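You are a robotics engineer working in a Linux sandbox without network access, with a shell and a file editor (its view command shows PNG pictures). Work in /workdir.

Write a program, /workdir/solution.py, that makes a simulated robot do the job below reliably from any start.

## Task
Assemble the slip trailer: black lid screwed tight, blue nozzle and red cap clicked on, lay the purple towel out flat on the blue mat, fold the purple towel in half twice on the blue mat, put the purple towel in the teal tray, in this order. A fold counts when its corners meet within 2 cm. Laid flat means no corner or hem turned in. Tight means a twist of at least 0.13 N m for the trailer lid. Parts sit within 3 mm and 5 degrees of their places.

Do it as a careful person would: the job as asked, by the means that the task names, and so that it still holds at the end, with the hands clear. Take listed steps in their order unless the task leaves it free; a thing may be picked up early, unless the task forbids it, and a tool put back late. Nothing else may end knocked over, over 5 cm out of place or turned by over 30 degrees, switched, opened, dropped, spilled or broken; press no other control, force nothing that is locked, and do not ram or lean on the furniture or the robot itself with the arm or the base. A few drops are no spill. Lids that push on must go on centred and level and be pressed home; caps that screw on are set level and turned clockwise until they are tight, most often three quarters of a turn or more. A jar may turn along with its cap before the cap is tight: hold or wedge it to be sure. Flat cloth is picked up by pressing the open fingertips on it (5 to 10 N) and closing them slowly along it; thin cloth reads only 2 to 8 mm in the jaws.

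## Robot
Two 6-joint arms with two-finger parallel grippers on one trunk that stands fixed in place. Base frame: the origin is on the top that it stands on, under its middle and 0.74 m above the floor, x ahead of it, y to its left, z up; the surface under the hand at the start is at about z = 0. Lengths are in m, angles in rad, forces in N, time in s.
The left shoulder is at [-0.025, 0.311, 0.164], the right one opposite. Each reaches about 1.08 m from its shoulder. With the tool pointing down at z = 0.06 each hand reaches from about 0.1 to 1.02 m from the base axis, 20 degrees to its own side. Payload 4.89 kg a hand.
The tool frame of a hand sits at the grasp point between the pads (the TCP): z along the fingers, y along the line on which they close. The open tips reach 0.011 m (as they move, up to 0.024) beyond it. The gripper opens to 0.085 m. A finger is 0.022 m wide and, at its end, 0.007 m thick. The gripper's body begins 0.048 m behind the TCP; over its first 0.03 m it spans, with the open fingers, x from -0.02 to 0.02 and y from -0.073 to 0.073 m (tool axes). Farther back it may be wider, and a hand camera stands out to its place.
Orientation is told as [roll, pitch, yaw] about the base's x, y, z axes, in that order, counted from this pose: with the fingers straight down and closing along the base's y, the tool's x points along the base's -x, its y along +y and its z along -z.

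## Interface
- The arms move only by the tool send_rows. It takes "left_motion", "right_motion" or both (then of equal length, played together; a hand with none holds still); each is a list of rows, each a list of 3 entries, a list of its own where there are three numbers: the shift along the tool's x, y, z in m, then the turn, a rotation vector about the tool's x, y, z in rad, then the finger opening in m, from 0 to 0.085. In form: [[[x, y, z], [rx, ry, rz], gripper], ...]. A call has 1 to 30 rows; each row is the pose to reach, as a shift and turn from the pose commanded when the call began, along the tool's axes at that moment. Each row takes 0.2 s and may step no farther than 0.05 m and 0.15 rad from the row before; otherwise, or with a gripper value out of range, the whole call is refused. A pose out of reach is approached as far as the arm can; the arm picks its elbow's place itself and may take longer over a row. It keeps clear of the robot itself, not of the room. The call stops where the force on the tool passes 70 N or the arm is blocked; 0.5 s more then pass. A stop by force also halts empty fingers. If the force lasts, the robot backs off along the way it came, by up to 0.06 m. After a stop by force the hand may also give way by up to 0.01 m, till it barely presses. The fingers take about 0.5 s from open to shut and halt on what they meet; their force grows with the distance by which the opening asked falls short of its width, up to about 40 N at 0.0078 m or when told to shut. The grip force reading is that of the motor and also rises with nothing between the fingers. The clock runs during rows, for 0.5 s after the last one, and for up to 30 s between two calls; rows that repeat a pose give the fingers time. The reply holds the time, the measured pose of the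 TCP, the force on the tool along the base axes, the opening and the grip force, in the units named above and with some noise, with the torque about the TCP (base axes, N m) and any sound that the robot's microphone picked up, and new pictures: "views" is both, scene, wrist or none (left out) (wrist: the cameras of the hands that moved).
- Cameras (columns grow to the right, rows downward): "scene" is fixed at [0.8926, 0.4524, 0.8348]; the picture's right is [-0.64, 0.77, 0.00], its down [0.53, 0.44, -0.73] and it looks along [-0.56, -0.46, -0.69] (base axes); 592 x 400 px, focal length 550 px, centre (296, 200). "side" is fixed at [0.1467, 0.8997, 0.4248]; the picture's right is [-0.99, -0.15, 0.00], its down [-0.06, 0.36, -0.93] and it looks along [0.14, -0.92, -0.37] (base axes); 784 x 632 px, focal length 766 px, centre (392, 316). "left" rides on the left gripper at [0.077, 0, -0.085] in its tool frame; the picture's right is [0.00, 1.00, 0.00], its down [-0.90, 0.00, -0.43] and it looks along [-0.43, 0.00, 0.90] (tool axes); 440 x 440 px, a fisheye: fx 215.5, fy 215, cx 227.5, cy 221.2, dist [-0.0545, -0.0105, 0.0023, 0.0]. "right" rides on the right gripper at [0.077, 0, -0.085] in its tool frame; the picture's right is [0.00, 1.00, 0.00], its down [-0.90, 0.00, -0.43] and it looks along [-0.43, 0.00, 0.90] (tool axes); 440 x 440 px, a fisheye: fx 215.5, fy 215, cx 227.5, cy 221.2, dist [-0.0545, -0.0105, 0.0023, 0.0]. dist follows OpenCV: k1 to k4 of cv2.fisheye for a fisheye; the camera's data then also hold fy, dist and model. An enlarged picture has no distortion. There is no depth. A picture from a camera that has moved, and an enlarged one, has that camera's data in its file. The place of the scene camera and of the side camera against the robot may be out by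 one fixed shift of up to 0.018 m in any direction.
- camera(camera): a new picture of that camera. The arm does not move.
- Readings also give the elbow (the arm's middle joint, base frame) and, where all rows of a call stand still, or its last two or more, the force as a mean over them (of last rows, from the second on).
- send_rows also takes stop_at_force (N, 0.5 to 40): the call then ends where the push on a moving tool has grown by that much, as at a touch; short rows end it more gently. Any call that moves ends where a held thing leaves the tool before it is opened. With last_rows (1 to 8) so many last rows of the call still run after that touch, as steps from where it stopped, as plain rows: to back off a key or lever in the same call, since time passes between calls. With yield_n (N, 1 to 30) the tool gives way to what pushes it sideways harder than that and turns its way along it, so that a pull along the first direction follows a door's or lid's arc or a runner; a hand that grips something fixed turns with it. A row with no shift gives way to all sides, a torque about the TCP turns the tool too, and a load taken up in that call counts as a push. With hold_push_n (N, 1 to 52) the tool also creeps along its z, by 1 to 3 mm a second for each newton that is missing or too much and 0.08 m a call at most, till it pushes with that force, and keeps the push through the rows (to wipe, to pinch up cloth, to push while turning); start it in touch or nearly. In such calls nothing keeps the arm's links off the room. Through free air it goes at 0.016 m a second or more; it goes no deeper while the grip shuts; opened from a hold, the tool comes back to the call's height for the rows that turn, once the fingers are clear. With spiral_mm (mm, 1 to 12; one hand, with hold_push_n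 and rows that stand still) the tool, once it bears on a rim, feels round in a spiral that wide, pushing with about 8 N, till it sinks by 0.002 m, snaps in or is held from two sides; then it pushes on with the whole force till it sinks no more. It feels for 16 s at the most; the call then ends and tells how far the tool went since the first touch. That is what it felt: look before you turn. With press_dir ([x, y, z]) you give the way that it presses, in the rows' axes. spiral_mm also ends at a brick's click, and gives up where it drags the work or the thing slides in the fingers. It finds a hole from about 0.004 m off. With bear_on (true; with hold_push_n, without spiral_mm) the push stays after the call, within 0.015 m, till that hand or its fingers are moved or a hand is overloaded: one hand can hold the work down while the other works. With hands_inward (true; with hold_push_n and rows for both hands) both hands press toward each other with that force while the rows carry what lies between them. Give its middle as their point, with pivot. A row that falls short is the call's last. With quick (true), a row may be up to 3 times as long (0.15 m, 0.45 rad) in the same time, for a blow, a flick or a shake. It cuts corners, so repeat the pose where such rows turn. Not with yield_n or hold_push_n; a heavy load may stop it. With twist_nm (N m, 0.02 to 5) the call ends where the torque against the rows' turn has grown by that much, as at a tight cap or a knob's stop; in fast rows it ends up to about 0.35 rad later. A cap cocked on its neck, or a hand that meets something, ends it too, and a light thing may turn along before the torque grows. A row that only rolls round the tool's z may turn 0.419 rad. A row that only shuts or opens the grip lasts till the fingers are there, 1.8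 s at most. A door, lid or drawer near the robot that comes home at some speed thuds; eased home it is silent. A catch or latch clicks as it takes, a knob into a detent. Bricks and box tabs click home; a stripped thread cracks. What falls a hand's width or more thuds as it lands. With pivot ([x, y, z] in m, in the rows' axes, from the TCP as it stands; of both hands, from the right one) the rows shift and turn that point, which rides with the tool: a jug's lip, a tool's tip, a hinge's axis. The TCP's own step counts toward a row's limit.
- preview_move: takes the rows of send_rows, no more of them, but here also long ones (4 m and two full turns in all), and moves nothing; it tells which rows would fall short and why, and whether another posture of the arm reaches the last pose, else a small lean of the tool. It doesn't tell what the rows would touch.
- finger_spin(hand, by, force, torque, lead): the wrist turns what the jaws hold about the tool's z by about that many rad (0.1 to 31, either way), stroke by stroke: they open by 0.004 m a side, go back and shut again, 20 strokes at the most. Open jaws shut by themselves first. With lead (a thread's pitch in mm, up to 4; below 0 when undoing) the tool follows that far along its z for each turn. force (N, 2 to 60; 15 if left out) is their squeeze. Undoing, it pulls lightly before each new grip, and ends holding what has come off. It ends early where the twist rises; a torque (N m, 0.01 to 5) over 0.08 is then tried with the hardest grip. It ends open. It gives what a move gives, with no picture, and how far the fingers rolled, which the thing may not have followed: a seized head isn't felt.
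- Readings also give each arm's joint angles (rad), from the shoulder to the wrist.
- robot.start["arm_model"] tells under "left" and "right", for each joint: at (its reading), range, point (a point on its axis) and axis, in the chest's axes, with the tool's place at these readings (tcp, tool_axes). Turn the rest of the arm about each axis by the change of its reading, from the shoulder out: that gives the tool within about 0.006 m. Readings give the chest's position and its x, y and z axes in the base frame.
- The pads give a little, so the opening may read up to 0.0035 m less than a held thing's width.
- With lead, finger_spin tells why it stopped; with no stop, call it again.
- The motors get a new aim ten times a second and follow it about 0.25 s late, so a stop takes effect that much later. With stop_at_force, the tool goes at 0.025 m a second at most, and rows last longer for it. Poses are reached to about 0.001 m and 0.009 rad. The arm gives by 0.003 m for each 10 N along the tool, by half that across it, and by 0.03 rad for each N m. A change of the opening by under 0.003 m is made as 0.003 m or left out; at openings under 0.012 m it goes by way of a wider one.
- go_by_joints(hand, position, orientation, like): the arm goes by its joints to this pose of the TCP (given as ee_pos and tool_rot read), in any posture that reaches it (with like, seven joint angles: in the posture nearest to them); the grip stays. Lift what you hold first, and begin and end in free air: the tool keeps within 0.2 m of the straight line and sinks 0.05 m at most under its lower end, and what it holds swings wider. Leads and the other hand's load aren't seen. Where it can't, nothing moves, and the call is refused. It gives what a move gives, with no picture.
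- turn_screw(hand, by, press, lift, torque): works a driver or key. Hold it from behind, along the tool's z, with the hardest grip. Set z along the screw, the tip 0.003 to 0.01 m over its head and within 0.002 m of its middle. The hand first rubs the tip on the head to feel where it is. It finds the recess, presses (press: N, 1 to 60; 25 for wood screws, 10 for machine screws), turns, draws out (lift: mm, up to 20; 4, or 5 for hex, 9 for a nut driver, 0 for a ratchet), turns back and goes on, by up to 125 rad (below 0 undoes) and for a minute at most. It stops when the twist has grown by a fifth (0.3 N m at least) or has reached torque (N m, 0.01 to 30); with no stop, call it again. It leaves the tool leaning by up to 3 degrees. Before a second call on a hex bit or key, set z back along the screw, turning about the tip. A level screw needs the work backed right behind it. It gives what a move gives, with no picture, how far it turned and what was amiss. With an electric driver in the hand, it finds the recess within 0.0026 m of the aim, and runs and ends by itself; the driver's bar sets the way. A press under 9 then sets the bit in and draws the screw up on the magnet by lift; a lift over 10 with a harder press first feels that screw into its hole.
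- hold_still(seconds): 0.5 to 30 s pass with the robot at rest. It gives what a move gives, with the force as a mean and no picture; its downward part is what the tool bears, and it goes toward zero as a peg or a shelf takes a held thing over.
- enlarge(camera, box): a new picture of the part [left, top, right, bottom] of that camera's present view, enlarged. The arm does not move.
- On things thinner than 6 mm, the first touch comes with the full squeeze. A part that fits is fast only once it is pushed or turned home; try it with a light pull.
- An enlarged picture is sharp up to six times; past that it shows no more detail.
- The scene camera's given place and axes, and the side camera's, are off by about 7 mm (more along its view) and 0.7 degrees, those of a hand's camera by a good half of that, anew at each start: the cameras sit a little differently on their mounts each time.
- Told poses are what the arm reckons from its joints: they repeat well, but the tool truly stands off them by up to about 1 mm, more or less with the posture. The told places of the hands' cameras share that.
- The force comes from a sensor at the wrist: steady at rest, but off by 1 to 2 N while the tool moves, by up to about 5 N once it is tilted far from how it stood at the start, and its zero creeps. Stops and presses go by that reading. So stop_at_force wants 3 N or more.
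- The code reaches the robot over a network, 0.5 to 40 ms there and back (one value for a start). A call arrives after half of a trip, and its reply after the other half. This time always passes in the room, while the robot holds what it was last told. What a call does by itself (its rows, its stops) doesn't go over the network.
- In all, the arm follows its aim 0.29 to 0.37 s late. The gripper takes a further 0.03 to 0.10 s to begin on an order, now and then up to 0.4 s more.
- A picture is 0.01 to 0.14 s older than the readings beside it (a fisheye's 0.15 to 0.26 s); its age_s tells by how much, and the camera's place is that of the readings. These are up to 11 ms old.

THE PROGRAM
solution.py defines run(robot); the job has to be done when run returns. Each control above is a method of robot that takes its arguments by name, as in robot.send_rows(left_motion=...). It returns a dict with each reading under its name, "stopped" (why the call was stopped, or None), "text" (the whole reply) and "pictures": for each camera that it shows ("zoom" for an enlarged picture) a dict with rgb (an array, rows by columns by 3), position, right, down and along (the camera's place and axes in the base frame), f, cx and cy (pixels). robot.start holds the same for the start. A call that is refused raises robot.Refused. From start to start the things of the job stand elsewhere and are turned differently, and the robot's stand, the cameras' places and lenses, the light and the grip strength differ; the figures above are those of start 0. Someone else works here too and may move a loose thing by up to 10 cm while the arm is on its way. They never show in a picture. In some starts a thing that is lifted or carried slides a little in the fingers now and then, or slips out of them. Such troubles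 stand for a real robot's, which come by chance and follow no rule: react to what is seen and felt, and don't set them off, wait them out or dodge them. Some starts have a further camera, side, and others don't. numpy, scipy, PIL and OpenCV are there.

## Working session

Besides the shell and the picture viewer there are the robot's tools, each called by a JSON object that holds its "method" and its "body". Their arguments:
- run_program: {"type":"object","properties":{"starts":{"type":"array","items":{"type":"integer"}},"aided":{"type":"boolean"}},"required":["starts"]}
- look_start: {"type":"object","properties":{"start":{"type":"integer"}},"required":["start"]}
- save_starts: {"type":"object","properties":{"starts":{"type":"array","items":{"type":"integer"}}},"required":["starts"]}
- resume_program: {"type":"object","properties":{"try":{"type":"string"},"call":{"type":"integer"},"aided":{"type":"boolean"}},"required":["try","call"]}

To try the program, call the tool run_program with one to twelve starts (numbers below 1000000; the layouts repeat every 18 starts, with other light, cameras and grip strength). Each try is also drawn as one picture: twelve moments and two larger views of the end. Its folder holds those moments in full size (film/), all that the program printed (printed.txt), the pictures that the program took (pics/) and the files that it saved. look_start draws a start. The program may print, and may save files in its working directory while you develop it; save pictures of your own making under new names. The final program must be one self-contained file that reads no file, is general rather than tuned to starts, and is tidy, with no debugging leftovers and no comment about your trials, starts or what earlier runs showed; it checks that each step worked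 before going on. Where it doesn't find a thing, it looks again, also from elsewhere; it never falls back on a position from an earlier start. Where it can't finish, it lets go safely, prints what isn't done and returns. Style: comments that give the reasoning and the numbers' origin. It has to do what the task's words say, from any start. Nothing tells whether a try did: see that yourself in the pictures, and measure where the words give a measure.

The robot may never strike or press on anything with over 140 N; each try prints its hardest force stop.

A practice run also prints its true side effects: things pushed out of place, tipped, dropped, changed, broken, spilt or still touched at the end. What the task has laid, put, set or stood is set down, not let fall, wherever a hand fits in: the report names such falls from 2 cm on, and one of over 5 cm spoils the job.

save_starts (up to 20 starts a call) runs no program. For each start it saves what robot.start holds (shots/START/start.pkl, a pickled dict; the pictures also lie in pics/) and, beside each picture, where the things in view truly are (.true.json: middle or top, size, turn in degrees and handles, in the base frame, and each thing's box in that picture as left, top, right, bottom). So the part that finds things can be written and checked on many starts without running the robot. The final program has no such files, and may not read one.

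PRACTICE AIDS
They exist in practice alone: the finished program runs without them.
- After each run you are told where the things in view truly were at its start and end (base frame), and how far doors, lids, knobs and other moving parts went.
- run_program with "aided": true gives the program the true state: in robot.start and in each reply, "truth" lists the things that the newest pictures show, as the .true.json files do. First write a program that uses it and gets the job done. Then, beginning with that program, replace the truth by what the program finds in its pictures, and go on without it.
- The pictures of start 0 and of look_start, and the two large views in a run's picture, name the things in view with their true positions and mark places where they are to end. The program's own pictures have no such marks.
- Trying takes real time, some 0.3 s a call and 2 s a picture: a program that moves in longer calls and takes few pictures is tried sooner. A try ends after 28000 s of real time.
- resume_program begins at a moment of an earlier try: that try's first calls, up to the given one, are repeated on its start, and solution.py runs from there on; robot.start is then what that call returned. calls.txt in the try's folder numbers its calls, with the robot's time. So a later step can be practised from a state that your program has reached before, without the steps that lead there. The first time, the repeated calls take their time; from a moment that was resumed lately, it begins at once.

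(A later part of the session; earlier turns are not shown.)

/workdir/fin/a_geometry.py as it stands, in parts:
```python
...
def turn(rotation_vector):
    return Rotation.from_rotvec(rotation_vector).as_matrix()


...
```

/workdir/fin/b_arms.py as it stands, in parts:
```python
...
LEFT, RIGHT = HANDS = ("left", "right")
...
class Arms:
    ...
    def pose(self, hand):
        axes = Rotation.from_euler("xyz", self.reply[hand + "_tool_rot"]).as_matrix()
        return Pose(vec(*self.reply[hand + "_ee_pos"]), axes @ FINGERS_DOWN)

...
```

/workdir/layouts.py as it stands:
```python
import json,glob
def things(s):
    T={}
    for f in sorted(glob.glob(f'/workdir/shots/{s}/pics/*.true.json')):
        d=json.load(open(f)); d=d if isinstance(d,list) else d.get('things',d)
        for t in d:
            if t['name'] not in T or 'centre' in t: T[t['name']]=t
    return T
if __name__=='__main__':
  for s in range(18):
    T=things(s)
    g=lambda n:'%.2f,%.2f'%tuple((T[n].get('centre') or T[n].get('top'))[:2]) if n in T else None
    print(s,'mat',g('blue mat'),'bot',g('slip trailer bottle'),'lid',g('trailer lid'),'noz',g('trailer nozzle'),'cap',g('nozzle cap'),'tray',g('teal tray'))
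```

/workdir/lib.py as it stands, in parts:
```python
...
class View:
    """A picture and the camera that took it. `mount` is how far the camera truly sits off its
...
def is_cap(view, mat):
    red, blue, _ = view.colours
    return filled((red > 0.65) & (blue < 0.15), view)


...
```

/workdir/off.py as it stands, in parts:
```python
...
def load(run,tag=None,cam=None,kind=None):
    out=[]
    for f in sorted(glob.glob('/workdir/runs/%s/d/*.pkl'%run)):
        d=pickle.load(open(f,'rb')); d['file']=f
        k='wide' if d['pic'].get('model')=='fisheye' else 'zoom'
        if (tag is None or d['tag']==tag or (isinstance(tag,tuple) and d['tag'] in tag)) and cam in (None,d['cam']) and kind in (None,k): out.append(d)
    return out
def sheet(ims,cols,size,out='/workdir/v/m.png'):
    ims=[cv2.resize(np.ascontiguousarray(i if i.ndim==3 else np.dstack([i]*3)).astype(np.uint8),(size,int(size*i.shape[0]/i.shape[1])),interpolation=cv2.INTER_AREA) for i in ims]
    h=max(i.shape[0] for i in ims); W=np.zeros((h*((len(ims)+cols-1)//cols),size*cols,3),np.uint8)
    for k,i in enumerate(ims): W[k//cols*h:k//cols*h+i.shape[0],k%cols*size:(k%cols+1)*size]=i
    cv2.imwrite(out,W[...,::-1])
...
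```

{"method": "run_program", "body": {"starts": [2,5,15,14,13,22,27,34], "aided": true}}

```text
start 2: the program ran to its end; ended at 346 s after 219 calls; force stops 0; side effects: none; picture: runs/042_start2/film.png
truly, at the start (base frame, m): slip trailer bottle middle [0.579, -0.176, 0.042], turned -90.0 degrees; trailer lid middle [0.358, -0.207, 0.013], turned -66.0 degrees; trailer nozzle middle [0.222, -0.265, 0.007], turned 170.0 degrees; nozzle cap middle [0.487, -0.168, 0.008], turned 136.0 degrees; purple towel middle [0.3, 0.172, 0.021], its own corners [[0.219, 0.154, 0.003], [0.323, 0.248, 0.004], [0.432, 0.155, 0.003], [0.239, 0.074, 0.003]], 29% lying open; blue mat top [0.42, 0.125, 0.0], turned -90.0 degrees; teal tray top [0.451, -0.405, 0.004], turned -76.0 degrees; teal tray middle [0.451, -0.405, 0.02], turned 14.0 degrees
truly, at the end (base frame, m): slip trailer bottle middle [0.589, -0.179, 0.042], turned 83.0 degrees; trailer lid middle [0.589, -0.179, 0.083], turned 44.0 degrees; trailer nozzle middle [0.589, -0.179, 0.103], turned 14.0 degrees; nozzle cap middle [0.589, -0.179, 0.115], turned 37.0 degrees; purple towel middle [0.3, 0.172, 0.021], its own corners [[0.219, 0.154, 0.003], [0.323, 0.248, 0.004], [0.432, 0.155, 0.003], [0.239, 0.074, 0.003]], 29% lying open; blue mat top [0.42, 0.125, 0.0], turned -90.0 degrees; teal tray top [0.451, -0.405, 0.004], turned -76.0 degrees; clay pat middle [0.86, -0.2, 0.134], turned -79.0 degrees; clay pat middle [0.86, -0.275, 0.134], turned -79.0 degrees; folded orange t-shirt middle [0.351, 0.55, 0.031], turned -89.0 degrees; teal tray middle [0.451, -0.405, 0.02], turned 14.0 degrees; clay pat middle [0.86, -0.35, 0.134], turned -81.0 degrees; folded orange t-shirt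 middle [0.35, 0.542, 0.01], turned -91.0 degrees; round sponge middle [0.87, -0.46, 0.134]; clay scale tare button middle [0.995, -0.224, 0.139], slid to -0.0 (shut 0.0, open 0.002)
truly, parts that move: clay scale tare button slides from 0 (shut) to 2 (open) mm: -0 at the start, -0 to -0 on the way, -0 at the end
VARIANT [-2, 2]
lid t 156.3 88 [('er lid', [0.587, -0.179, 0.083], 0), ('bottle', [0.587, -0.179, 0.042], 0)]
nozzle t 278.5 163 [('nozzle', [0.589, -0.179, 0.103], 1), ('bottle', [0.589, -0.179, 0.042], 0)]
cap t 346.0 219 [('le cap', [0.589, -0.179, 0.115], 0), ('bottle', [0.589, -0.179, 0.042], 0)]

start 5: the program ran to its end; ended at 297 s after 207 calls; force stops 0; side effects: none; picture: runs/042_start5/film.png
truly, at the start (base frame, m): slip trailer bottle middle [0.235, -0.223, 0.042], turned 10.0 degrees; trailer lid middle [0.553, -0.229, 0.013], turned -9.0 degrees; trailer nozzle middle [0.389, -0.249, 0.007], turned -22.0 degrees; nozzle cap middle [0.485, -0.272, 0.008], turned 161.0 degrees; purple towel middle [0.25, 0.122, 0.021], its own corners [[0.169, 0.104, 0.003], [0.273, 0.198, 0.004], [0.382, 0.105, 0.003], [0.189, 0.025, 0.003]], 29% lying open; blue mat top [0.37, 0.075, 0.0], turned -90.0 degrees; teal tray top [0.339, -0.437, 0.004], turned -84.0 degrees; teal tray middle [0.339, -0.437, 0.02], turned 6.0 degrees; clay pat middle [0.81, -0.25, 0.134], turned -79.0 degrees; clay pat middle [0.81, -0.325, 0.134], turned -79.0 degrees
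truly, at the end (base frame, m): slip trailer bottle middle [0.244, -0.212, 0.042], turned -88.0 degrees; trailer lid middle [0.244, -0.212, 0.083], turned -106.0 degrees; trailer nozzle middle [0.244, -0.212, 0.103], turned 103.0 degrees; nozzle cap middle [0.501, -0.139, 0.007], turned 70.0 degrees; purple towel middle [0.25, 0.122, 0.021], its own corners [[0.169, 0.104, 0.003], [0.273, 0.198, 0.004], [0.382, 0.105, 0.003], [0.189, 0.025, 0.003]], 29% lying open; blue mat top [0.37, 0.075, 0.0], turned -90.0 degrees; teal tray top [0.339, -0.437, 0.004], turned -84.0 degrees; folded orange t-shirt middle [0.301, 0.5, 0.031], turned -89.0 degrees; folded orange t-shirt middle [0.3, 0.492, 0.01], turned -91.0 degrees; orange t-shirt middle [0.605, 0.525, 0.036], its own corners (two of the hem, then the upper outer ends) [[0.535, 0.523, 0.006], [0.596, 0.524, 0.006], [0.635, 0.429, 0.005], [0.548, 0.606, 0.009]], the middle of its top edge [0.69, 0.527, 0.007], 19% lying open; shirt basket middle [0.6, 0.52, 0.03], turned -90.0 degrees
truly, parts that move: clay scale tare button slides from 0 (shut) to 2 (open) mm: -0 at the start, -0 to -0 on the way, -0 at the end
VARIANT [2, 0]
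lid t 156.5 97 [('er lid', [0.243, -0.211, 0.083], 0), ('bottle', [0.243, -0.211, 0.042], 0)]
nozzle t 226.3 152 [('nozzle', [0.244, -0.212, 0.103], 1), ('bottle', [0.244, -0.212, 0.042], 0)]
TROUBLE 205 the cap is nowhere to be seen
line 292, in grip
    self.send({hand: [(self.pose(hand), gap) for gap in gaps] for hand in hands})
    ~~~~~~~~~^^^^^^^^^^^^^^^^^^^^^^^^^^^^^^^^^^^^^^^^^^^^^^^^^^^^^^^^^^^^^^^^^^^^
  File "solution.py", line 236, in send
    return self.note(self.robot.send_rows(**motions, **options))
                     ~~~~~~~~~~~~~~~~~~~~^^^^^^^^^^^^^^^^^^^^^^
  File "solution.py", line 1335, in f
    try: o=getattr(s.r,name)(**kw)
           ~~~~~~~~~~~~~~~~~^^^^^^
           ~~~~~~~~~~~~^^
Refused: 0.0878 is not a number from 0 to 0.085

start 15: the program ran to its end; ended at 305 s after 224 calls; force stops 0; side effects: none; picture: runs/042_start15/film.png
truly, at the start (base frame, m): slip trailer bottle middle [0.119, -0.085, 0.042], turned -110.0 degrees; trailer lid middle [0.21, -0.16, 0.013], turned -161.0 degrees; trailer nozzle middle [0.499, -0.137, 0.007], turned -173.0 degrees; nozzle cap middle [0.309, -0.167, 0.008], turned 119.0 degrees; purple towel middle [0.25, 0.222, 0.021], its own corners [[0.169, 0.204, 0.003], [0.273, 0.298, 0.004], [0.382, 0.205, 0.003], [0.189, 0.125, 0.003]], 29% lying open; blue mat top [0.37, 0.175, 0.0], turned -90.0 degrees; teal tray top [0.315, -0.351, 0.004], turned -80.0 degrees; round sponge middle [0.82, -0.41, 0.134]; clay pat middle [0.81, -0.15, 0.134], turned -79.0 degrees; teal tray middle [0.315, -0.351, 0.02], turned 10.0 degrees; clay pat middle [0.81, -0.3, 0.134], turned -81.0 degrees; clay pat middle [0.81, -0.225, 0.134], turned -79.0 degrees; tile press die tray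 middle [0.92, -0.612, 0.141], slid to 0.0 (shut 0.0, open 0.115); word stamp middle [0.79, -0.81, 0.149], turned -175.0 degrees
truly, at the end (base frame, m): slip trailer bottle middle [0.159, -0.081, 0.042], turned -145.0 degrees; trailer lid middle [0.159, -0.081, 0.086], turned 124.0 degrees; trailer nozzle middle [0.159, -0.081, 0.106], turned -172.0 degrees; nozzle cap middle [0.159, -0.081, 0.118], turned 3.0 degrees; purple towel middle [0.25, 0.222, 0.021], its own corners [[0.169, 0.204, 0.003], [0.273, 0.298, 0.004], [0.382, 0.205, 0.003], [0.189, 0.125, 0.003]], 29% lying open; blue mat top [0.37, 0.175, 0.0], turned -90.0 degrees; teal tray top [0.315, -0.351, 0.004], turned -80.0 degrees; folded orange t-shirt middle [0.301, 0.6, 0.031], turned -89.0 degrees; folded orange t-shirt middle [0.3, 0.592, 0.01], turned -91.0 degrees; teal tray middle [0.315, -0.351, 0.02], turned 10.0 degrees; orange t-shirt middle [0.605, 0.625, 0.036], its own corners (two of the hem, then the upper outer ends) [[0.535, 0.623, 0.006], [0.596, 0.624, 0.006], [0.635, 0.529, 0.005], [0.548, 0.706, 0.009]], the middle of its top edge [0.69, 0.627, 0.007], 19% lying open; shirt basket middle [0.6, 0.62, 0.03], turned -90.0 degrees
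truly, parts that move: tile press die tray slides from 0 (shut) to 115 (open) mm: 0 at the start, 0 to 0 on the way, 0 at the end; clay scale tare button slides from 0 (shut) to 2 (open) mm: -0 at the start, -0 to -0 on the way, -0 at the end
VARIANT [0, -3]
lid t 140.9 93 [('er lid', [0.159, -0.08, 0.086], 0), ('bottle', [0.159, -0.08, 0.042], 0)]
TROUBLE 109 a move ended early (stopped in row 9 (right hand): the held thing left the tool; the commanded pose is now the measured one)
nozzle t 237.3 167 [('nozzle', [0.16, -0.079, 0.106], 0), ('bottle', [0.16, -0.079, 0.042], 0)]
cap t 305.4 224 [('le cap', [0.159, -0.081, 0.118], 0), ('bottle', [0.159, -0.081, 0.042], 0)]

start 14: the program ran to its end; ended at 491 s after 357 calls; force stops 0; side effects: none; picture: runs/042_start14/film.png
truly, at the start (base frame, m): slip trailer bottle middle [0.384, -0.231, 0.042], turned -91.0 degrees; trailer lid middle [0.245, -0.283, 0.013], turned -71.0 degrees; trailer nozzle middle [0.182, -0.213, 0.007], turned -64.0 degrees; nozzle cap middle [0.114, -0.266, 0.008], turned 71.0 degrees; purple towel middle [0.25, 0.122, 0.021], its own corners [[0.169, 0.104, 0.003], [0.273, 0.198, 0.004], [0.382, 0.105, 0.003], [0.189, 0.025, 0.003]], 29% lying open; blue mat top [0.37, 0.075, 0.0], turned -90.0 degrees; teal tray top [0.409, -0.452, 0.004], turned -94.0 degrees; teal tray middle [0.409, -0.452, 0.02], turned -4.0 degrees; clay pat middle [0.81, -0.25, 0.134], turned -79.0 degrees; clay pat middle [0.81, -0.325, 0.134], turned -79.0 degrees; round sponge middle [0.82, -0.51, 0.134]
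truly, at the end (base frame, m): slip trailer bottle middle [0.387, -0.231, 0.042], turned -109.0 degrees; trailer lid middle [0.387, -0.231, 0.083], turned -108.0 degrees; trailer nozzle middle [0.387, -0.231, 0.103], turned 23.0 degrees; nozzle cap middle [0.387, -0.231, 0.115], turned 152.0 degrees; purple towel middle [0.25, 0.122, 0.021], its own corners [[0.169, 0.104, 0.003], [0.273, 0.198, 0.004], [0.382, 0.105, 0.003], [0.189, 0.025, 0.003]], 29% lying open; blue mat top [0.37, 0.075, 0.0], turned -90.0 degrees; teal tray top [0.409, -0.452, 0.004], turned -94.0 degrees; teal tray middle [0.409, -0.452, 0.02], turned -4.0 degrees; folded orange t-shirt middle [0.301, 0.5, 0.031], turned -89.0 degrees; folded orange t-shirt middle [0.3, 0.492, 0.01], turned -91.0 degrees; orange t-shirt middle [0.605, 0.525, 0.036], its own corners (two of the hem, then the upper outer ends) [[0.535, 0.523, 0.006], [0.596, 0.524, 0.006], [0.635, 0.429, 0.005], [0.548, 0.606, 0.009]], the middle of its top edge [0.69, 0.527, 0.007], 19% lying open; shirt basket middle [0.6, 0.52, 0.03], turned -90.0 degrees; clay pat middle [0.81, -0.25, 0.134], turned -79.0 degrees; clay pat middle [0.81, -0.325, 0.134], turned -79.0 degrees
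truly, parts that move: clay scale tare button slides from 0 (shut) to 2 (open) mm: -0 at the start, -0 to -0 on the way, -0 at the end
VARIANT [0, 0]
TROUBLE 45 the fingers missed the lid
lid t 158.4 107 [('er lid', [0.386, -0.231, 0.083], 0), ('bottle', [0.386, -0.231, 0.042], 0)]
nozzle t 253.1 175 [('nozzle', [0.387, -0.231, 0.103], 0), ('bottle', [0.387, -0.231, 0.042], 0)]
TROUBLE 242 a move ended early (stopped in row 4 (right hand): the held thing left the tool; the commanded pose is now the measured one)
cap t 491.1 357 [('le cap', [0.387, -0.231, 0.115], 0), ('bottle', [0.387, -0.231, 0.042], 0)]

start 13: the program ran to its end; ended at 301 s after 206 calls; force stops 0; side effects: none; picture: runs/042_start13/film.png
truly, at the start (base frame, m): slip trailer bottle middle [0.547, -0.265, 0.042], turned -45.0 degrees; trailer lid middle [0.442, -0.273, 0.013], turned -2.0 degrees; trailer nozzle middle [0.277, -0.293, 0.007], turned -9.0 degrees; nozzle cap middle [0.166, -0.289, 0.008], turned -148.0 degrees; purple towel middle [0.25, 0.072, 0.021], its own corners [[0.169, 0.054, 0.003], [0.273, 0.148, 0.004], [0.382, 0.055, 0.003], [0.189, -0.025, 0.003]], 29% lying open; blue mat top [0.37, 0.025, 0.0], turned -90.0 degrees; teal tray top [0.312, -0.505, 0.004], turned -89.0 degrees; clay pat middle [0.81, -0.3, 0.134], turned -79.0 degrees; clay pat middle [0.81, -0.375, 0.134], turned -79.0 degrees; clay pat middle [0.81, -0.45, 0.134], turned -81.0 degrees; clay scale tare button middle [0.945, -0.324, 0.139], slid to -0.0 (shut 0.0, open 0.002); round sponge middle [0.82, -0.56, 0.134]; clay scale middle [1.0, -0.41, 0.129], turned 180.0 degrees
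truly, at the end (base frame, m): slip trailer bottle middle [0.55, -0.261, 0.042], turned -84.0 degrees; trailer lid middle [0.55, -0.261, 0.087], turned 16.0 degrees; trailer nozzle middle [0.55, -0.261, 0.107], turned -13.0 degrees; nozzle cap middle [0.304, -0.183, 0.007], turned -17.0 degrees; purple towel middle [0.25, 0.072, 0.021], its own corners [[0.169, 0.054, 0.003], [0.273, 0.148, 0.004], [0.382, 0.055, 0.003], [0.189, -0.025, 0.003]], 29% lying open; blue mat top [0.37, 0.025, 0.0], turned -90.0 degrees; teal tray top [0.312, -0.505, 0.004], turned -89.0 degrees; folded orange t-shirt middle [0.301, 0.45, 0.031], turned -89.0 degrees; folded orange t-shirt middle [0.3, 0.442, 0.01], turned -91.0 degrees; orange t-shirt middle [0.605, 0.475, 0.036], its own corners (two of the hem, then the upper outer ends) [[0.535, 0.473, 0.006], [0.596, 0.474, 0.006], [0.635, 0.379, 0.005], [0.548, 0.556, 0.009]], the middle of its top edge [0.69, 0.477, 0.007], 19% lying open; shirt basket middle [0.6, 0.47, 0.03], turned -90.0 degrees
truly, parts that move: clay scale tare button slides from 0 (shut) to 2 (open) mm: -0 at the start, -0 to -0 on the way, -0 at the end
VARIANT last [0, 0]
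lid t 124.2 79 [('er lid', [0.548, -0.263, 0.087], 0), ('bottle', [0.548, -0.263, 0.042], 0)]
nozzle t 221.8 148 [('nozzle', [0.55, -0.261, 0.107], 0), ('bottle', [0.55, -0.261, 0.042], 0)]
TROUBLE 204 the cap is nowhere to be seen
line 292, in grip
    self.send({hand: [(self.pose(hand), gap) for gap in gaps] for hand in hands})
    ~~~~~~~~~^^^^^^^^^^^^^^^^^^^^^^^^^^^^^^^^^^^^^^^^^^^^^^^^^^^^^^^^^^^^^^^^^^^^
  File "solution.py", line 236, in send
    return self.note(self.robot.send_rows(**motions, **options))
                     ~~~~~~~~~~~~~~~~~~~~^^^^^^^^^^^^^^^^^^^^^^
  File "solution.py", line 1335, in f
    try: o=getattr(s.r,name)(**kw)
           ~~~~~~~~~~~~~~~~~^^^^^^
           ~~~~~~~~~~~~^^
Refused: 0.0881 is not a number from 0 to 0.085

start 22: the program ran to its end; ended at 263 s after 187 calls; force stops 0; side effects: none; picture: runs/042_start22/film.png
truly, at the start (base frame, m): slip trailer bottle middle [0.427, -0.225, 0.042], turned -122.0 degrees; trailer lid middle [0.155, -0.22, 0.013], turned -87.0 degrees; trailer nozzle middle [0.309, -0.23, 0.007], turned -28.0 degrees; nozzle cap middle [0.501, -0.227, 0.008], turned 64.0 degrees; purple towel middle [0.25, 0.122, 0.021], its own corners [[0.169, 0.104, 0.003], [0.273, 0.198, 0.004], [0.382, 0.105, 0.003], [0.189, 0.025, 0.003]], 29% lying open; blue mat top [0.37, 0.075, 0.0], turned -90.0 degrees; teal tray top [0.361, -0.447, 0.004], turned -101.0 degrees; teal tray middle [0.361, -0.447, 0.02], turned -11.0 degrees; round sponge middle [0.82, -0.51, 0.134]; clay pat middle [0.81, -0.4, 0.134], turned -81.0 degrees; clay pat middle [0.81, -0.325, 0.134], turned -79.0 degrees; clay pat middle [0.81, -0.25, 0.134], turned -79.0 degrees
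truly, at the end (base frame, m): slip trailer bottle middle [0.427, -0.224, 0.042], turned -139.0 degrees; trailer lid middle [0.427, -0.224, 0.083], turned -147.0 degrees; trailer nozzle middle [0.427, -0.224, 0.103], turned 6.0 degrees; nozzle cap middle [0.427, -0.224, 0.115], turned -81.0 degrees; purple towel middle [0.25, 0.122, 0.021], its own corners [[0.169, 0.104, 0.003], [0.273, 0.198, 0.004], [0.382, 0.105, 0.003], [0.189, 0.025, 0.003]], 29% lying open; blue mat top [0.37, 0.075, 0.0], turned -90.0 degrees; teal tray top [0.361, -0.447, 0.004], turned -101.0 degrees; teal tray middle [0.361, -0.447, 0.02], turned -11.0 degrees; folded orange t-shirt middle [0.301, 0.5, 0.031], turned -89.0 degrees; folded orange t-shirt middle [0.3, 0.492, 0.01], turned -91.0 degrees; orange t-shirt middle [0.605, 0.525, 0.036], its own corners (two of the hem, then the upper outer ends) [[0.535, 0.523, 0.006], [0.596, 0.524, 0.006], [0.635, 0.429, 0.005], [0.548, 0.606, 0.009]], the middle of its top edge [0.69, 0.527, 0.007], 19% lying open; clay pat middle [0.81, -0.25, 0.134], turned -79.0 degrees; shirt basket middle [0.6, 0.52, 0.03], turned -90.0 degrees; clay pat middle [0.81, -0.325, 0.134], turned -79.0 degrees; clay pat middle [0.81, -0.4, 0.134], turned -81.0 degrees
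truly, parts that move: clay scale tare button slides from 0 (shut) to 2 (open) mm: -0 at the start, -0 to -0 on the way, -0 at the end
VARIANT [0, 0]
lid t 126.5 83 [('er lid', [0.428, -0.224, 0.083], 0), ('bottle', [0.428, -0.224, 0.042], 0)]
nozzle t 193.8 131 [('nozzle', [0.428, -0.224, 0.103], 0), ('bottle', [0.428, -0.224, 0.042], 0)]
cap t 262.9 187 [('le cap', [0.427, -0.224, 0.115], 0), ('bottle', [0.427, -0.224, 0.042], 0)]

start 27: the program ran to its end; ended at 269 s after 199 calls; force stops 0; side effects: none; picture: runs/042_start27/film.png
truly, at the start (base frame, m): slip trailer bottle middle [0.577, -0.177, 0.042], turned -120.0 degrees; trailer lid middle [0.484, -0.202, 0.013], turned 88.0 degrees; trailer nozzle middle [0.269, -0.23, 0.007], turned -109.0 degrees; nozzle cap middle [0.358, -0.189, 0.008], turned 177.0 degrees; purple towel middle [0.3, 0.172, 0.021], its own corners [[0.219, 0.154, 0.003], [0.323, 0.248, 0.004], [0.432, 0.155, 0.003], [0.239, 0.074, 0.003]], 29% lying open; blue mat top [0.42, 0.125, 0.0], turned -90.0 degrees; teal tray top [0.41, -0.389, 0.004], turned -88.0 degrees; clay pat middle [0.86, -0.2, 0.134], turned -79.0 degrees; clay pat middle [0.86, -0.275, 0.134], turned -79.0 degrees; teal tray middle [0.41, -0.389, 0.02], turned 2.0 degrees
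truly, at the end (base frame, m): slip trailer bottle middle [0.582, -0.176, 0.042], turned -174.0 degrees; trailer lid middle [0.582, -0.176, 0.083], turned -32.0 degrees; trailer nozzle middle [0.582, -0.176, 0.103], turned -62.0 degrees; nozzle cap middle [0.582, -0.176, 0.115], turned -29.0 degrees; purple towel middle [0.3, 0.172, 0.021], its own corners [[0.219, 0.154, 0.003], [0.323, 0.248, 0.004], [0.432, 0.155, 0.003], [0.239, 0.074, 0.003]], 29% lying open; blue mat top [0.42, 0.125, 0.0], turned -90.0 degrees; teal tray top [0.41, -0.389, 0.004], turned -88.0 degrees; clay pat middle [0.86, -0.2, 0.134], turned -79.0 degrees; clay pat middle [0.86, -0.275, 0.134], turned -79.0 degrees; folded orange t-shirt middle [0.351, 0.55, 0.031], turned -89.0 degrees; teal tray middle [0.41, -0.389, 0.02], turned 2.0 degrees; clay pat middle [0.86, -0.35, 0.134], turned -81.0 degrees; folded orange t-shirt middle [0.35, 0.542, 0.01], turned -91.0 degrees; orange t-shirt middle [0.655, 0.575, 0.036], its own corners (two of the hem, then the upper outer ends) [[0.585, 0.573, 0.006], [0.647, 0.574, 0.006], [0.685, 0.479, 0.005], [0.598, 0.655, 0.009]], the middle of its top edge [0.74, 0.577, 0.007], 19% lying open; clay scale tare button middle [0.995, -0.224, 0.139], slid to -0.0 (shut 0.0, open 0.002); shirt basket middle [0.65, 0.57, 0.03], turned -90.0 degrees
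truly, parts that move: clay scale tare button slides from 0 (shut) to 2 (open) mm: -0 at the start, -0 to -0 on the way, -0 at the end
VARIANT [0, 0]
lid t 116.3 72 [('er lid', [0.581, -0.176, 0.083], 0), ('bottle', [0.581, -0.176, 0.042], 0)]
nozzle t 199.7 140 [('nozzle', [0.581, -0.176, 0.103], 0), ('bottle', [0.581, -0.176, 0.042], 0)]
cap t 269.3 199 [('le cap', [0.582, -0.176, 0.115], 0), ('bottle', [0.582, -0.176, 0.042], 0)]

start 34: the program ran to its end; ended at 329 s after 232 calls; force stops 0; side effects: none; picture: runs/042_start34/film.png
truly, at the start (base frame, m): slip trailer bottle middle [0.53, -0.169, 0.042], turned 169.0 degrees; trailer lid middle [0.407, -0.199, 0.013], turned 144.0 degrees; trailer nozzle middle [0.257, -0.175, 0.007], turned -163.0 degrees; nozzle cap middle [0.475, -0.21, 0.008], turned -83.0 degrees; purple towel middle [0.3, 0.172, 0.021], its own corners [[0.219, 0.154, 0.003], [0.323, 0.248, 0.004], [0.432, 0.155, 0.003], [0.239, 0.074, 0.003]], 29% lying open; blue mat top [0.42, 0.125, 0.0], turned -90.0 degrees; teal tray top [0.33, -0.395, 0.004], turned -94.0 degrees; teal tray middle [0.33, -0.395, 0.02], turned -4.0 degrees; round sponge middle [0.87, -0.46, 0.134]; clay pat middle [0.86, -0.35, 0.134], turned -81.0 degrees
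truly, at the end (base frame, m): slip trailer bottle middle [0.531, -0.166, 0.042], turned 155.0 degrees; trailer lid middle [0.531, -0.166, 0.083], turned -172.0 degrees; trailer nozzle middle [0.531, -0.166, 0.103], turned 1.0 degrees; nozzle cap middle [0.531, -0.166, 0.115], turned 114.0 degrees; purple towel middle [0.3, 0.172, 0.021], its own corners [[0.219, 0.154, 0.003], [0.323, 0.248, 0.004], [0.432, 0.155, 0.003], [0.239, 0.074, 0.003]], 29% lying open; blue mat top [0.42, 0.125, 0.0], turned -90.0 degrees; teal tray top [0.33, -0.395, 0.004], turned -94.0 degrees; folded orange t-shirt middle [0.351, 0.55, 0.031], turned -89.0 degrees; clay pat middle [0.86, -0.2, 0.134], turned -79.0 degrees; folded orange t-shirt middle [0.35, 0.542, 0.01], turned -91.0 degrees; clay pat middle [0.86, -0.275, 0.134], turned -79.0 degrees; teal tray middle [0.33, -0.395, 0.02], turned -4.0 degrees; clay pat middle [0.86, -0.35, 0.134], turned -81.0 degrees; orange t-shirt middle [0.655, 0.575, 0.036], its own corners (two of the hem, then the upper outer ends) [[0.585, 0.573, 0.006], [0.647, 0.574, 0.006], [0.685, 0.479, 0.005], [0.598, 0.655, 0.009]], the middle of its top edge [0.74, 0.577, 0.007], 19% lying open; shirt basket middle [0.65, 0.57, 0.03], turned -90.0 degrees
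truly, parts that move: clay scale tare button slides from 0 (shut) to 2 (open) mm: -0 at the start, -0 to -0 on the way, -0 at the end
VARIANT last [0, 0]
lid t 140.6 85 [('er lid', [0.53, -0.165, 0.083], 0), ('bottle', [0.53, -0.165, 0.042], 0)]
nozzle t 231.6 157 [('nozzle', [0.531, -0.166, 0.103], 0), ('bottle', [0.531, -0.166, 0.042], 0)]
TROUBLE 173 the fingers missed the cap
cap t 329.2 232 [('le cap', [0.531, -0.166, 0.115], 0), ('bottle', [0.531, -0.166, 0.042], 0)]
```

```bash
cd /workdir && cat > lg.sh <<'E'
#!/bin/bash
# lg.sh RUN FROM TO : compact log lines for calls FROM..TO
awk -v a=$2 -v b=$3 '{ if ($1 ~ /^[0-9]+$/) n=$1; if (n>=a && n<=b && $2!="preview") print }' /workdir/runs/$1/log.txt | sed -e 's/; the commanded pose.*//' -e 's/stopped in row/row/' -e 's/(right hand): //' -e "s/'//g" -e 's/, /,/g' -e 's/0\./\./g' | cut -c1-${4:-190}
E
chmod +x lg.sh; for s in 2 5 15 14 13 22 27 34; do echo $s $(grep -E "^(LID|PRESS|sits)" runs/042_start$s/log.txt | sed -E 's/([0-9]\.[0-9]{4})[0-9]+/\1/g; s/stopped in row ([0-9]+).*/STOP\1/; s/LID //; s/PRESS //' | tr '\n' '|'); done; ./lg.sh 042_start13 58 79; echo; ./lg.sh 042_start15 72 93
```

```text
2 touch 0.0841|sank 0.0114 None|twist [-0.01, 0.32, 0.13] 0.0700|twist [-0.04, 0.31, 0.16] 0.0707|twist [0.11, -0.07, 0.0] 0.0711|twist [-0.08, 0.15, 0.18] 0.0716|touch 0.0955|end 0.0954 0|touch 0.0951|end 0.0948 0|sits nozzle 1.0|touch 0.1062|end 0.1045 1|sits cap 0.5937|
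5 touch 0.0841|twist [0.03, 0.33, 0.03] 0.0619|twist [-0.1, 0.11, 0.13] 0.0602|twist [-0.12, 0.21, 0.14] 0.0594|twist [-0.46, 0.08, 0.17] 0.0595|touch 0.0943|end 0.0837 1|sits nozzle 1.0|
15 touch 0.0838|twist [-0.18, -0.11, 0.18] 0.0594|touch 0.0966|end 0.0844 1|sits nozzle 1.0|touch 0.1088|end 0.1057 1|sits cap 1.0|
14 touch 0.0751|sank 0.0028 None|twist [-0.07, 0.1, 0.21] 0.0701|touch 0.0934|end 0.0863 1|sits nozzle 1.0|touch 0.1055|end 0.1040 1|sits cap 1.0|
13 touch 0.0838|twist [-0.09, 0.06, 0.25] 0.0600|touch 0.0971|end 0.0855 1|sits nozzle 1.0|
22 touch 0.0747|sank 0.0030 None|twist [-0.09, -0.07, 0.19] 0.0687|touch 0.0928|end 0.0857 1|sits nozzle 1.0|touch 0.1055|end 0.1040 1|sits cap 0.9166|
27 touch 0.0748|sank 0.0029 None|twist [0.01, 0.22, 0.16] 0.0676|twist [-0.1, -0.04, 0.19] 0.0674|touch 0.0932|end 0.0865 1|sits nozzle 1.0|touch 0.1059|end 0.1039 1|sits cap 0.75|
34 touch 0.0844|twist [-0.1, 0.21, 0.04] 0.0664|twist [-0.15, 0.17, 0.19] 0.0645|touch 0.0929|end 0.0861 1|sits nozzle 1.0|touch 0.1060|end 0.1046 1|sits cap 0.8645|
58 r t 86.6 [.5487,-.265,.1205] [.002,.002,2.89] F [.0,-.2,.1] T [.03,.0,.03] gap .0347 23.8 
59 r t 88.7 [.5489,-.2652,.1103] [.002,.002,2.892] F [-.2,.0,.8] T [.01,-.04,.02] gap .0347 24.2 {stop_at_force: 4}
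    >> ["row 7 the force on the tool changed by as much as was asked
LID touch .08380202228528649
60 r t 10.0 [.5445,-.2639,.1016] [.0,.002,2.901] F [.4,.2,1.3] T [-.04,-.05,.02] gap .0347 24.1 {hold_push_n: 8,spiral_mm: 5}
    >> [the right tool went since the first touch: [-.0047,.0012,-.0089],row 2 it sank and bears again,or is held from two sides
61 r t 101.9 [.5444,-.2639,.1013] [.0,.002,2.901] F [.2,.1,.1] T [-.01,.02,.01] gap .0504 .1 
62 r t 103.6 [.5446,-.2639,.1514] [.0,.002,2.901] F [-.1,.2,-.6] T [-.06,-.04,.0] gap .0504 .1 
64 r t 104.9 [.4773,-.2422,.1548] [-.002,.002,2.795] F [.5,.0,-.1] T [-.01,.09,.0] gap .0504 .0 
66 enlarge {camera: right,box: [171,72,282,183]} lid
bottle [ .5448 -.2636  .07  ] .0003201688141047053 nadir [ .5487 -.265   .2305]
68 r t 107.0 [.4774,-.2426,.1603] [-.002,-.002,2.794] F [.0,.0,-.4] T [.0,.01,.0] gap .0504 .0 
69 r t 108.2 [.5453,-.2633,.1605] [.0,-.002,2.894] F [-.5,.0,.0] T [.0,-.09,.0] gap .0504 .1 
70 r t 109.1 [.5448,-.2643,.1277] [.002,.0,2.892] F [-.2,-.1,.2] T [-.02,-.04,.01] gap .0504 .0 
71 r t 111.2 [.545,-.2644,.1011] [.002,.002,2.892] F [-.2,.2,.5] T [-.04,-.03,.03] gap .0504 .1 {stop_at_force: 5}
72 r t 112.2 [.5442,-.2628,.0986] [.002,.002,2.892] F [.1,.6,.1] T [-.08,.01,.0] gap .0504 .0 
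73 r t 113.3 [.5452,-.2633,.0983] [.002,.002,2.892] F [.2,.0,.1] T [-.01,.03,.01] gap .0504 .1 
74 r t 115.4 [.5451,-.2638,.098] [.002,.002,2.892] F [-.3,.4,.2] T [-.07,-.04,.01] gap .0347 24.4 
75 r t 118.2 [.5487,-.263,.0886] [-.005,-.012,.543] F [.2,.3,1.5] T [.06,-.03,.01] gap .0345 23.5 {hold_push_n: 40,twist_nm: .18}
    >> [row 12 the torque grew by the amount asked
76 r t 119.5 [.5515,-.2635,.088] [-.004,-.021,.281] F [-.3,.0,35.5] T [-.09,.06,.25] gap .0345 23.4 {hold_push_n: 40,twist_nm: .35}
LID twist [-.09,.06,.25] .0600160114260805
77 r t 12.6 [.5483,-.2635,.0891] [.002,-.01,.271] F [-.1,.0,-.4] T [-.01,-.03,.02] gap .0345 23.4 
78 r t 122.5 [.5483,-.2634,.0891] [.002,-.01,.271] F [.1,-.1,-.4] T [.01,.01,.01] gap .0504 .0 
79 r t 124.2 [.5478,-.2637,.1389] [.002,-.012,.271] F [.3,.1,-.6] T [-.03,.02,.01] gap .0504 .1 

72 r t 102.0 [.1584,-.0885,.1196] [.0,.0,-2.541] F [.1,.4,.3] T [-.04,.03,.02] gap .0348 25.8 
73 r t 103.9 [.1587,-.088,.1101] [.0,.0,-2.541] F [.1,.2,.4] T [-.01,.02,.02] gap .0348 25.8 {stop_at_force: 4}
    >> ["row 7 the force on the tool changed by as much as was asked
LID touch .08389986666009994
74 r t 117.2 [.1572,-.0837,.101] [.003,-.004,-2.541] F [.0,-.1,1.0] T [.01,.01,.04] gap .0348 25.4 {hold_push_n: 8,spiral_mm: 5}
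    >> [the right tool went since the first touch: [-.0014,.004,-.0088],row 2 it sank and bears again,or is held from two sides
75 r t 118.9 [.1573,-.0837,.1009] [.003,-.002,-2.541] F [.1,-.1,.6] T [.02,.03,.04] gap .0507 .1 
76 r t 12.5 [.1571,-.084,.151] [.003,-.002,-2.541] F [.4,-.1,-.2] T [.02,.09,.03] gap .0507 .0 
78 r t 121.8 [.1008,-.1309,.155] [.004,.0,-2.447] F [.4,.7,.1] T [-.1,.08,.02] gap .0507 .0 
80 enlarge {camera: right,box: [173,73,281,180]} lid
bottle [ .1584 -.0828  .07  ] .0004108431602074838 nadir [ .1596 -.0835  .2368]
82 r t 123.7 [.1007,-.1307,.1603] [.004,-.002,-2.447] F [.0,.3,-.4] T [-.04,.03,.04] gap .0507 .1 
83 r t 124.7 [.158,-.0833,.1593] [-.002,-.003,-2.532] F [-.2,.0,.3] T [.02,-.01,.02] gap .0507 .1 
84 r t 125.5 [.1583,-.0825,.1284] [-.002,.0,-2.532] F [.1,-.1,.4] T [.02,.05,.03] gap .0507 .1 
85 r t 127.4 [.1582,-.0822,.1018] [-.002,.0,-2.532] F [.6,-.2,.4] T [.02,.11,.03] gap .0507 .1 {stop_at_force: 5}
86 r t 128.4 [.1592,-.0828,.098] [-.002,.0,-2.532] F [-.4,.1,.5] T [-.01,.0,.02] gap .0507 .0 
87 r t 129.4 [.1581,-.0826,.0981] [-.002,.0,-2.532] F [.1,.0,.4] T [.02,.03,.05] gap .0507 .0 
88 r t 131.6 [.1581,-.0826,.0981] [-.002,.0,-2.532] F [.2,.0,.6] T [.01,.06,.03] gap .0348 25.8 
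89 r t 135.0 [.1602,-.08,.0879] [.002,-.012,.621] F [.0,.6,2.2] T [-.09,.07,.0] gap .0345 25.1 {hold_push_n: 40,twist_nm: .18}
    >> [row 14 the torque grew by the amount asked
90 r t 136.2 [.1621,-.0778,.0875] [.004,-.018,.327] F [-.6,-1.0,36.4] T [-.18,-.11,.18] gap .0345 25.1 {hold_push_n: 40,twist_nm: .35}
LID twist [-.18,-.11,.18] .05940414408490632
91 r t 137.2 [.16,-.08,.0904] [.005,-.007,.319] F [.3,-.1,.0] T [.04,.08,.0] gap .0345 25.3 
92 r t 139.3 [.16,-.08,.0904] [.005,-.007,.319] F [.4,.0,.2] T [.01,.09,.0] gap .0504 .0 
93 r t 14.9 [.1598,-.0805,.1405] [.007,-.01,.319] F [.0,.0,-.5] T [.01,.03,.01] gap .0504 .1 
```

```bash
cd /workdir
./lg.sh 042_start5 153 186 150| grep -v '>>'; echo; grep -E "^(fit|cap end)" runs/042_start13/log.txt | tail -n +4 | cut -c1-150;  echo; ./lg.sh 042_start14 34 46 150; echo; ./lg.sh 042_start34 158 174 150
```

```text
154 r t 229.2 [.5231,-.1996,.1393] [.0,.0,1.049] F [-.3,-.1,-.2] T [-.01,-.06,.01] gap .0848 .1 
156 camera {camera: right} cap
157 enlarge {camera: right,box: [183,82,271,170]} cap
fit cap (array([ .4855,-.2707, .0068]),array([-.9439, .3301, .    ])) .00016387271471476715
159 r t 234.7 [.4495,-.2539,.1407] [-.003,.0,-.339] F [.4,-.2,.2] T [.01,.06,-.01] gap .0848 .1 
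161 enlarge {camera: right,box: [201,205,253,257]} cap
cap end 93.598404 9.83058 .47425081946709813
163 r t 237.8 [.4934,-.2737,.12] [.002,.552,-.333] F [-1.2,-1.0,-.4] T [.12,-.12,-.11] gap .0251 .1 
164 r t 238.9 [.4919,-.274,.0579] [.002,.554,-.333] F [.4,-1.9,.6] T [.22,.0,-.12] gap .0251 .1 
165 r t 239.9 [.4938,-.2727,.0576] [.002,.552,-.333] F [.1,-1.7,.5] T [.18,-.03,-.1] gap .0251 .0 
166 r t 242.0 [.4939,-.2727,.0307] [.002,.552,-.333] F [-.4,-1.7,.2] T [.19,-.05,-.12] gap .0251 .0 {stop_at_force: 5}
167 r t 243.1 [.4927,-.2738,.0278] [.002,.552,-.333] F [.6,-1.2,.7] T [.15,.04,-.07] gap .0251 .1 
168 r t 244.1 [.4928,-.2737,.0278] [.002,.552,-.333] F [.7,-1.1,.5] T [.14,.07,-.05] gap .0251 .1 
169 r t 246.2 [.4928,-.2737,.0278] [.002,.552,-.333] F [.8,-1.3,.5] T [.18,.08,-.07] gap .0152 27.6 
171 r t 248.1 [.4933,-.2729,.1192] [.002,.55,-.334] F [.1,-1.2,1.1] T [.14,-.06,-.06] gap .0152 27.9 
172 r t 249.7 [.5076,-.1429,.1196] [-.002,.555,-.335] F [.0,-2.3,.7] T [.26,-.05,-.18] gap .0152 27.4 
173 r t 25.8 [.5071,-.143,.0532] [.0,.553,-.335] F [-.1,-2.1,.5] T [.24,-.06,-.16] gap .0152 27.4 
174 r t 254.3 [.5073,-.1429,.0275] [-.002,.553,-.335] F [.3,-1.2,1.4] T [.12,-.05,-.08] gap .0152 27.6 {stop_at_force: 3.0}
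175 r t 256.1 [.5073,-.1429,.0274] [-.002,.553,-.335] F [.2,-.8,.8] T [.07,-.03,-.05] gap .0314 .1 
176 r t 257.8 [.5297,-.1514,.0709] [.0,.553,-.335] F [.0,-1.7,.3] T [.21,-.03,-.12] gap .0314 .1 
178 r t 26.3 [.5797,-.136,.14] [.002,.003,.0] F [.8,-.4,-.2] T [.04,.1,.02] gap .0848 .1 
180 camera {camera: right} cap
181 enlarge {camera: right,box: [183,82,270,170]} cap
fit cap (array([ .5011,-.1375, .0068]),array([-.9374, .3483, .    ])) .0008010171224918489
183 r t 264.3 [.4197,-.2794,.3003] [.0,.0,.0] F [1.1,.3,.1] T [-.05,.15,.01] gap .0848 .0 
185 camera {camera: right} cap

fit nozzle (array([ 0.3495, -0.2101,  0.017 ]), array([0., 0., 1.])) 0.00010593776946016606
fit cap (array([ 0.1668, -0.2888,  0.0068]), array([-0.8465, -0.5324,  0.    ])) 9.903766539932671e-05
cap end 91.81348 118.023796 0.4988809700472021
fit cap (array([ 0.3051, -0.1831,  0.0068]), array([-0.1906, -0.9817,  0.    ])) 0.0008466082326207241

34 r t 56.3 [.3126,-.2588,.1404] [.005,.0,.356] F [-.1,-.4,.2] T [.07,-.01,.03] gap .0853 .1 
36 camera {camera: right} lid
37 enlarge {camera: right,box: [182,83,272,172]} lid
fit lid (array([ .2448,-.2828, .0125]),array([.,.,1.])) .0002689718033046134
39 r t 6.4 [.25,-.2852,.0697] [.005,.3,-.524] F [-.2,-.3,.8] T [.06,-.03,-.01] gap .0513 .1 
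40 r t 61.3 [.2488,-.2856,.0588] [.005,.3,-.524] F [-.9,-.5,1.3] T [.06,-.16,-.03] gap .0513 .1 
41 r t 63.4 [.2492,-.2859,.031] [.005,.3,-.524] F [-.7,-.6,1.0] T [.11,-.12,-.02] gap .0513 .0 {stop_at_force: 5}
42 r t 64.5 [.2498,-.2851,.0287] [.005,.299,-.524] F [-1.2,-.5,1.3] T [.08,-.18,-.05] gap .0513 .0 
43 r t 65.7 [.2491,-.2859,.0286] [.005,.3,-.524] F [-1.0,-.5,1.1] T [.07,-.14,-.02] gap .0513 .1 
44 r t 66.8 [.2498,-.285,.0286] [.005,.299,-.524] F [-.9,-.8,.9] T [.12,-.12,-.03] gap .0513 .2 
45 r t 69.1 [.2498,-.285,.0285] [.005,.299,-.524] F [-.9,-.7,.7] T [.11,-.12,-.03] gap .0 29.8 
TROUBLE the fingers missed the lid

159 r t 233.3 [.538,-.259,.1405] [.005,-.002,-.695] F [-.3,.3,.1] T [-.02,-.02,.01] gap .0848 .0 
161 camera {camera: right} cap
162 enlarge {camera: right,box: [183,80,270,168]} cap
fit cap (array([ .4755,-.2092, .0068]),array([ .122 ,-.9925, .    ])) .0001146903348318916
164 r t 241.0 [.4779,-.2486,.1401] [.0,.002,1.691] F [.2,.2,-.1] T [.01,.03,.0] gap .0848 .1 
166 enlarge {camera: right,box: [202,205,253,256]} cap
cap end 97.22873 107.35466 .4763968963426769
168 r t 243.3 [.4769,-.2172,.0703] [.002,-.138,1.698] F [.0,.7,-.2] T [-.06,.01,.02] gap .0296 .0 
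169 r t 244.2 [.4763,-.2171,.0566] [.002,-.14,1.698] F [-.3,.2,-.3] T [.0,-.02,.0] gap .0296 .1 
170 r t 246.3 [.4767,-.2172,.0298] [.002,-.14,1.696] F [-.1,.7,-.1] T [-.05,.0,.01] gap .0296 .0 {stop_at_force: 5}
171 r t 247.4 [.4755,-.2171,.0267] [.002,-.14,1.698] F [-.3,.8,-.2] T [-.06,-.03,.0] gap .0296 .0 
172 r t 248.4 [.4766,-.2171,.0268] [.002,-.14,1.696] F [.1,.6,-.3] T [-.05,.04,.0] gap .0296 .1 
173 r t 25.6 [.4766,-.2171,.0267] [.002,-.14,1.696] F [.0,.4,-.6] T [.0,.03,.02] gap .0 27.2 
TROUBLE the fingers missed the cap
```

```bash
cd /workdir && cat >> off.py <<'E'
import re as _re
def mounts(run):
    l=[l for l in open('/workdir/runs/%s/log.txt'%run) if l.startswith('SURVEY')][0]
    return {h:np.array([float(x) for x in _re.search(r"'%s': array\(\[([^\]]*)\]"%h,l).group(1).split(',')]) for h in HANDS}
def pic(run,n): return pickle.load(open('/workdir/runs/%s/d/%03d.pkl'%(run,n),'rb'))
def view(run,n):
    d=pic(run,n); return View(d['pic'],mounts(run)[d['cam']])
E
python3 - <<'E'
from off import *
v=view('042_start5',181); ims=[v.rgb[120:320,120:320],is_cap(v,None)[120:320,120:320]*255]
ims+=[view('042_start5',161).rgb,view('042_start34',166).rgb]
for r,n,name in (('042_start14',45,'trailer lid'),('042_start34',173,'nozzle cap')):
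    for d in load(r):
        k=int(d['file'][-7:-4])
        if n-12<k<n+12: print(r,k,d['truth'][name]['centre'],name in d['seen'],d['truth'][name]['tilt'])
D=[d for d in load('042_start13','cap','right','zoom')]; ims+=[D[1]['pic']['rgb'],D[2]['pic']['rgb'][120:320,120:320]]
sheet(ims,6,250)
E
./lg.sh 042_start14 228 244 150
```

```text
042_start14 36 [0.245, -0.283, 0.013] True 0
042_start14 37 [0.245, -0.283, 0.013] True 0
042_start14 52 [0.185, -0.287, 0.013] True 0
042_start14 53 [0.185, -0.287, 0.013] True 0
042_start34 162 [0.475, -0.21, 0.008] True 90
042_start34 166 [0.475, -0.21, 0.008] True 90
042_start34 182 [0.419, -0.208, 0.007] True 90
042_start34 183 [0.419, -0.208, 0.007] True 90
228 r t 326.8 [.5347,.018,.1396] [.0,.003,.002] F [.0,-.4,-.4] T [.05,.02,.01] gap .0853 .0 
230 camera {camera: right} cap
231 enlarge {camera: right,box: [183,82,272,171]} cap
fit cap (array([.4666,.0094,.0099]),array([.,.,1.])) .00021041942869094306
233 enlarge {camera: right,box: [187,102,248,162]} cap
cap end 19.36864 188.78021 .9986105518708374
235 r t 331.0 [.4671,.0092,.0704] [.0,.002,.002] F [.8,-.4,-.3] T [.05,.12,.01] gap .03 .0 
236 r t 331.9 [.4661,.0097,.0621] [.0,.003,.002] F [.3,-.4,-.2] T [.04,.06,.03] gap .03 .1 
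237 r t 334.1 [.4664,.0098,.0356] [.0,.003,.002] F [.1,-.4,-.2] T [.05,.03,.03] gap .03 .0 {stop_at_force: 5}
238 r t 335.2 [.4664,.0096,.0326] [.0,.003,.002] F [.5,.0,-.2] T [-.02,.08,.02] gap .03 .0 
239 r t 337.7 [.4665,.0096,.0325] [.0,.003,.002] F [.5,-.1,-.1] T [.0,.07,.02] gap .0149 38.3 
241 r t 338.8 [.466,.0088,.0702] [.0,.003,.002] F [.3,-.2,-.7] T [.02,.07,-.01] gap .0149 38.3 
242 r t 34.1 [.4793,-.0661,.1059] [.004,.002,.002] F [.1,-.4,-.3] T [.04,.04,.01] gap .0 31.8 
    >> [row 4 the held thing left the tool
TROUBLE a move ended early (row 4 the held thing left the tool
244 r t 342.9 [.4796,-.0664,.1062] [.002,.002,.002] F [.1,-.2,-.5] T [.01,.03,.01] gap .0159 .0 
```

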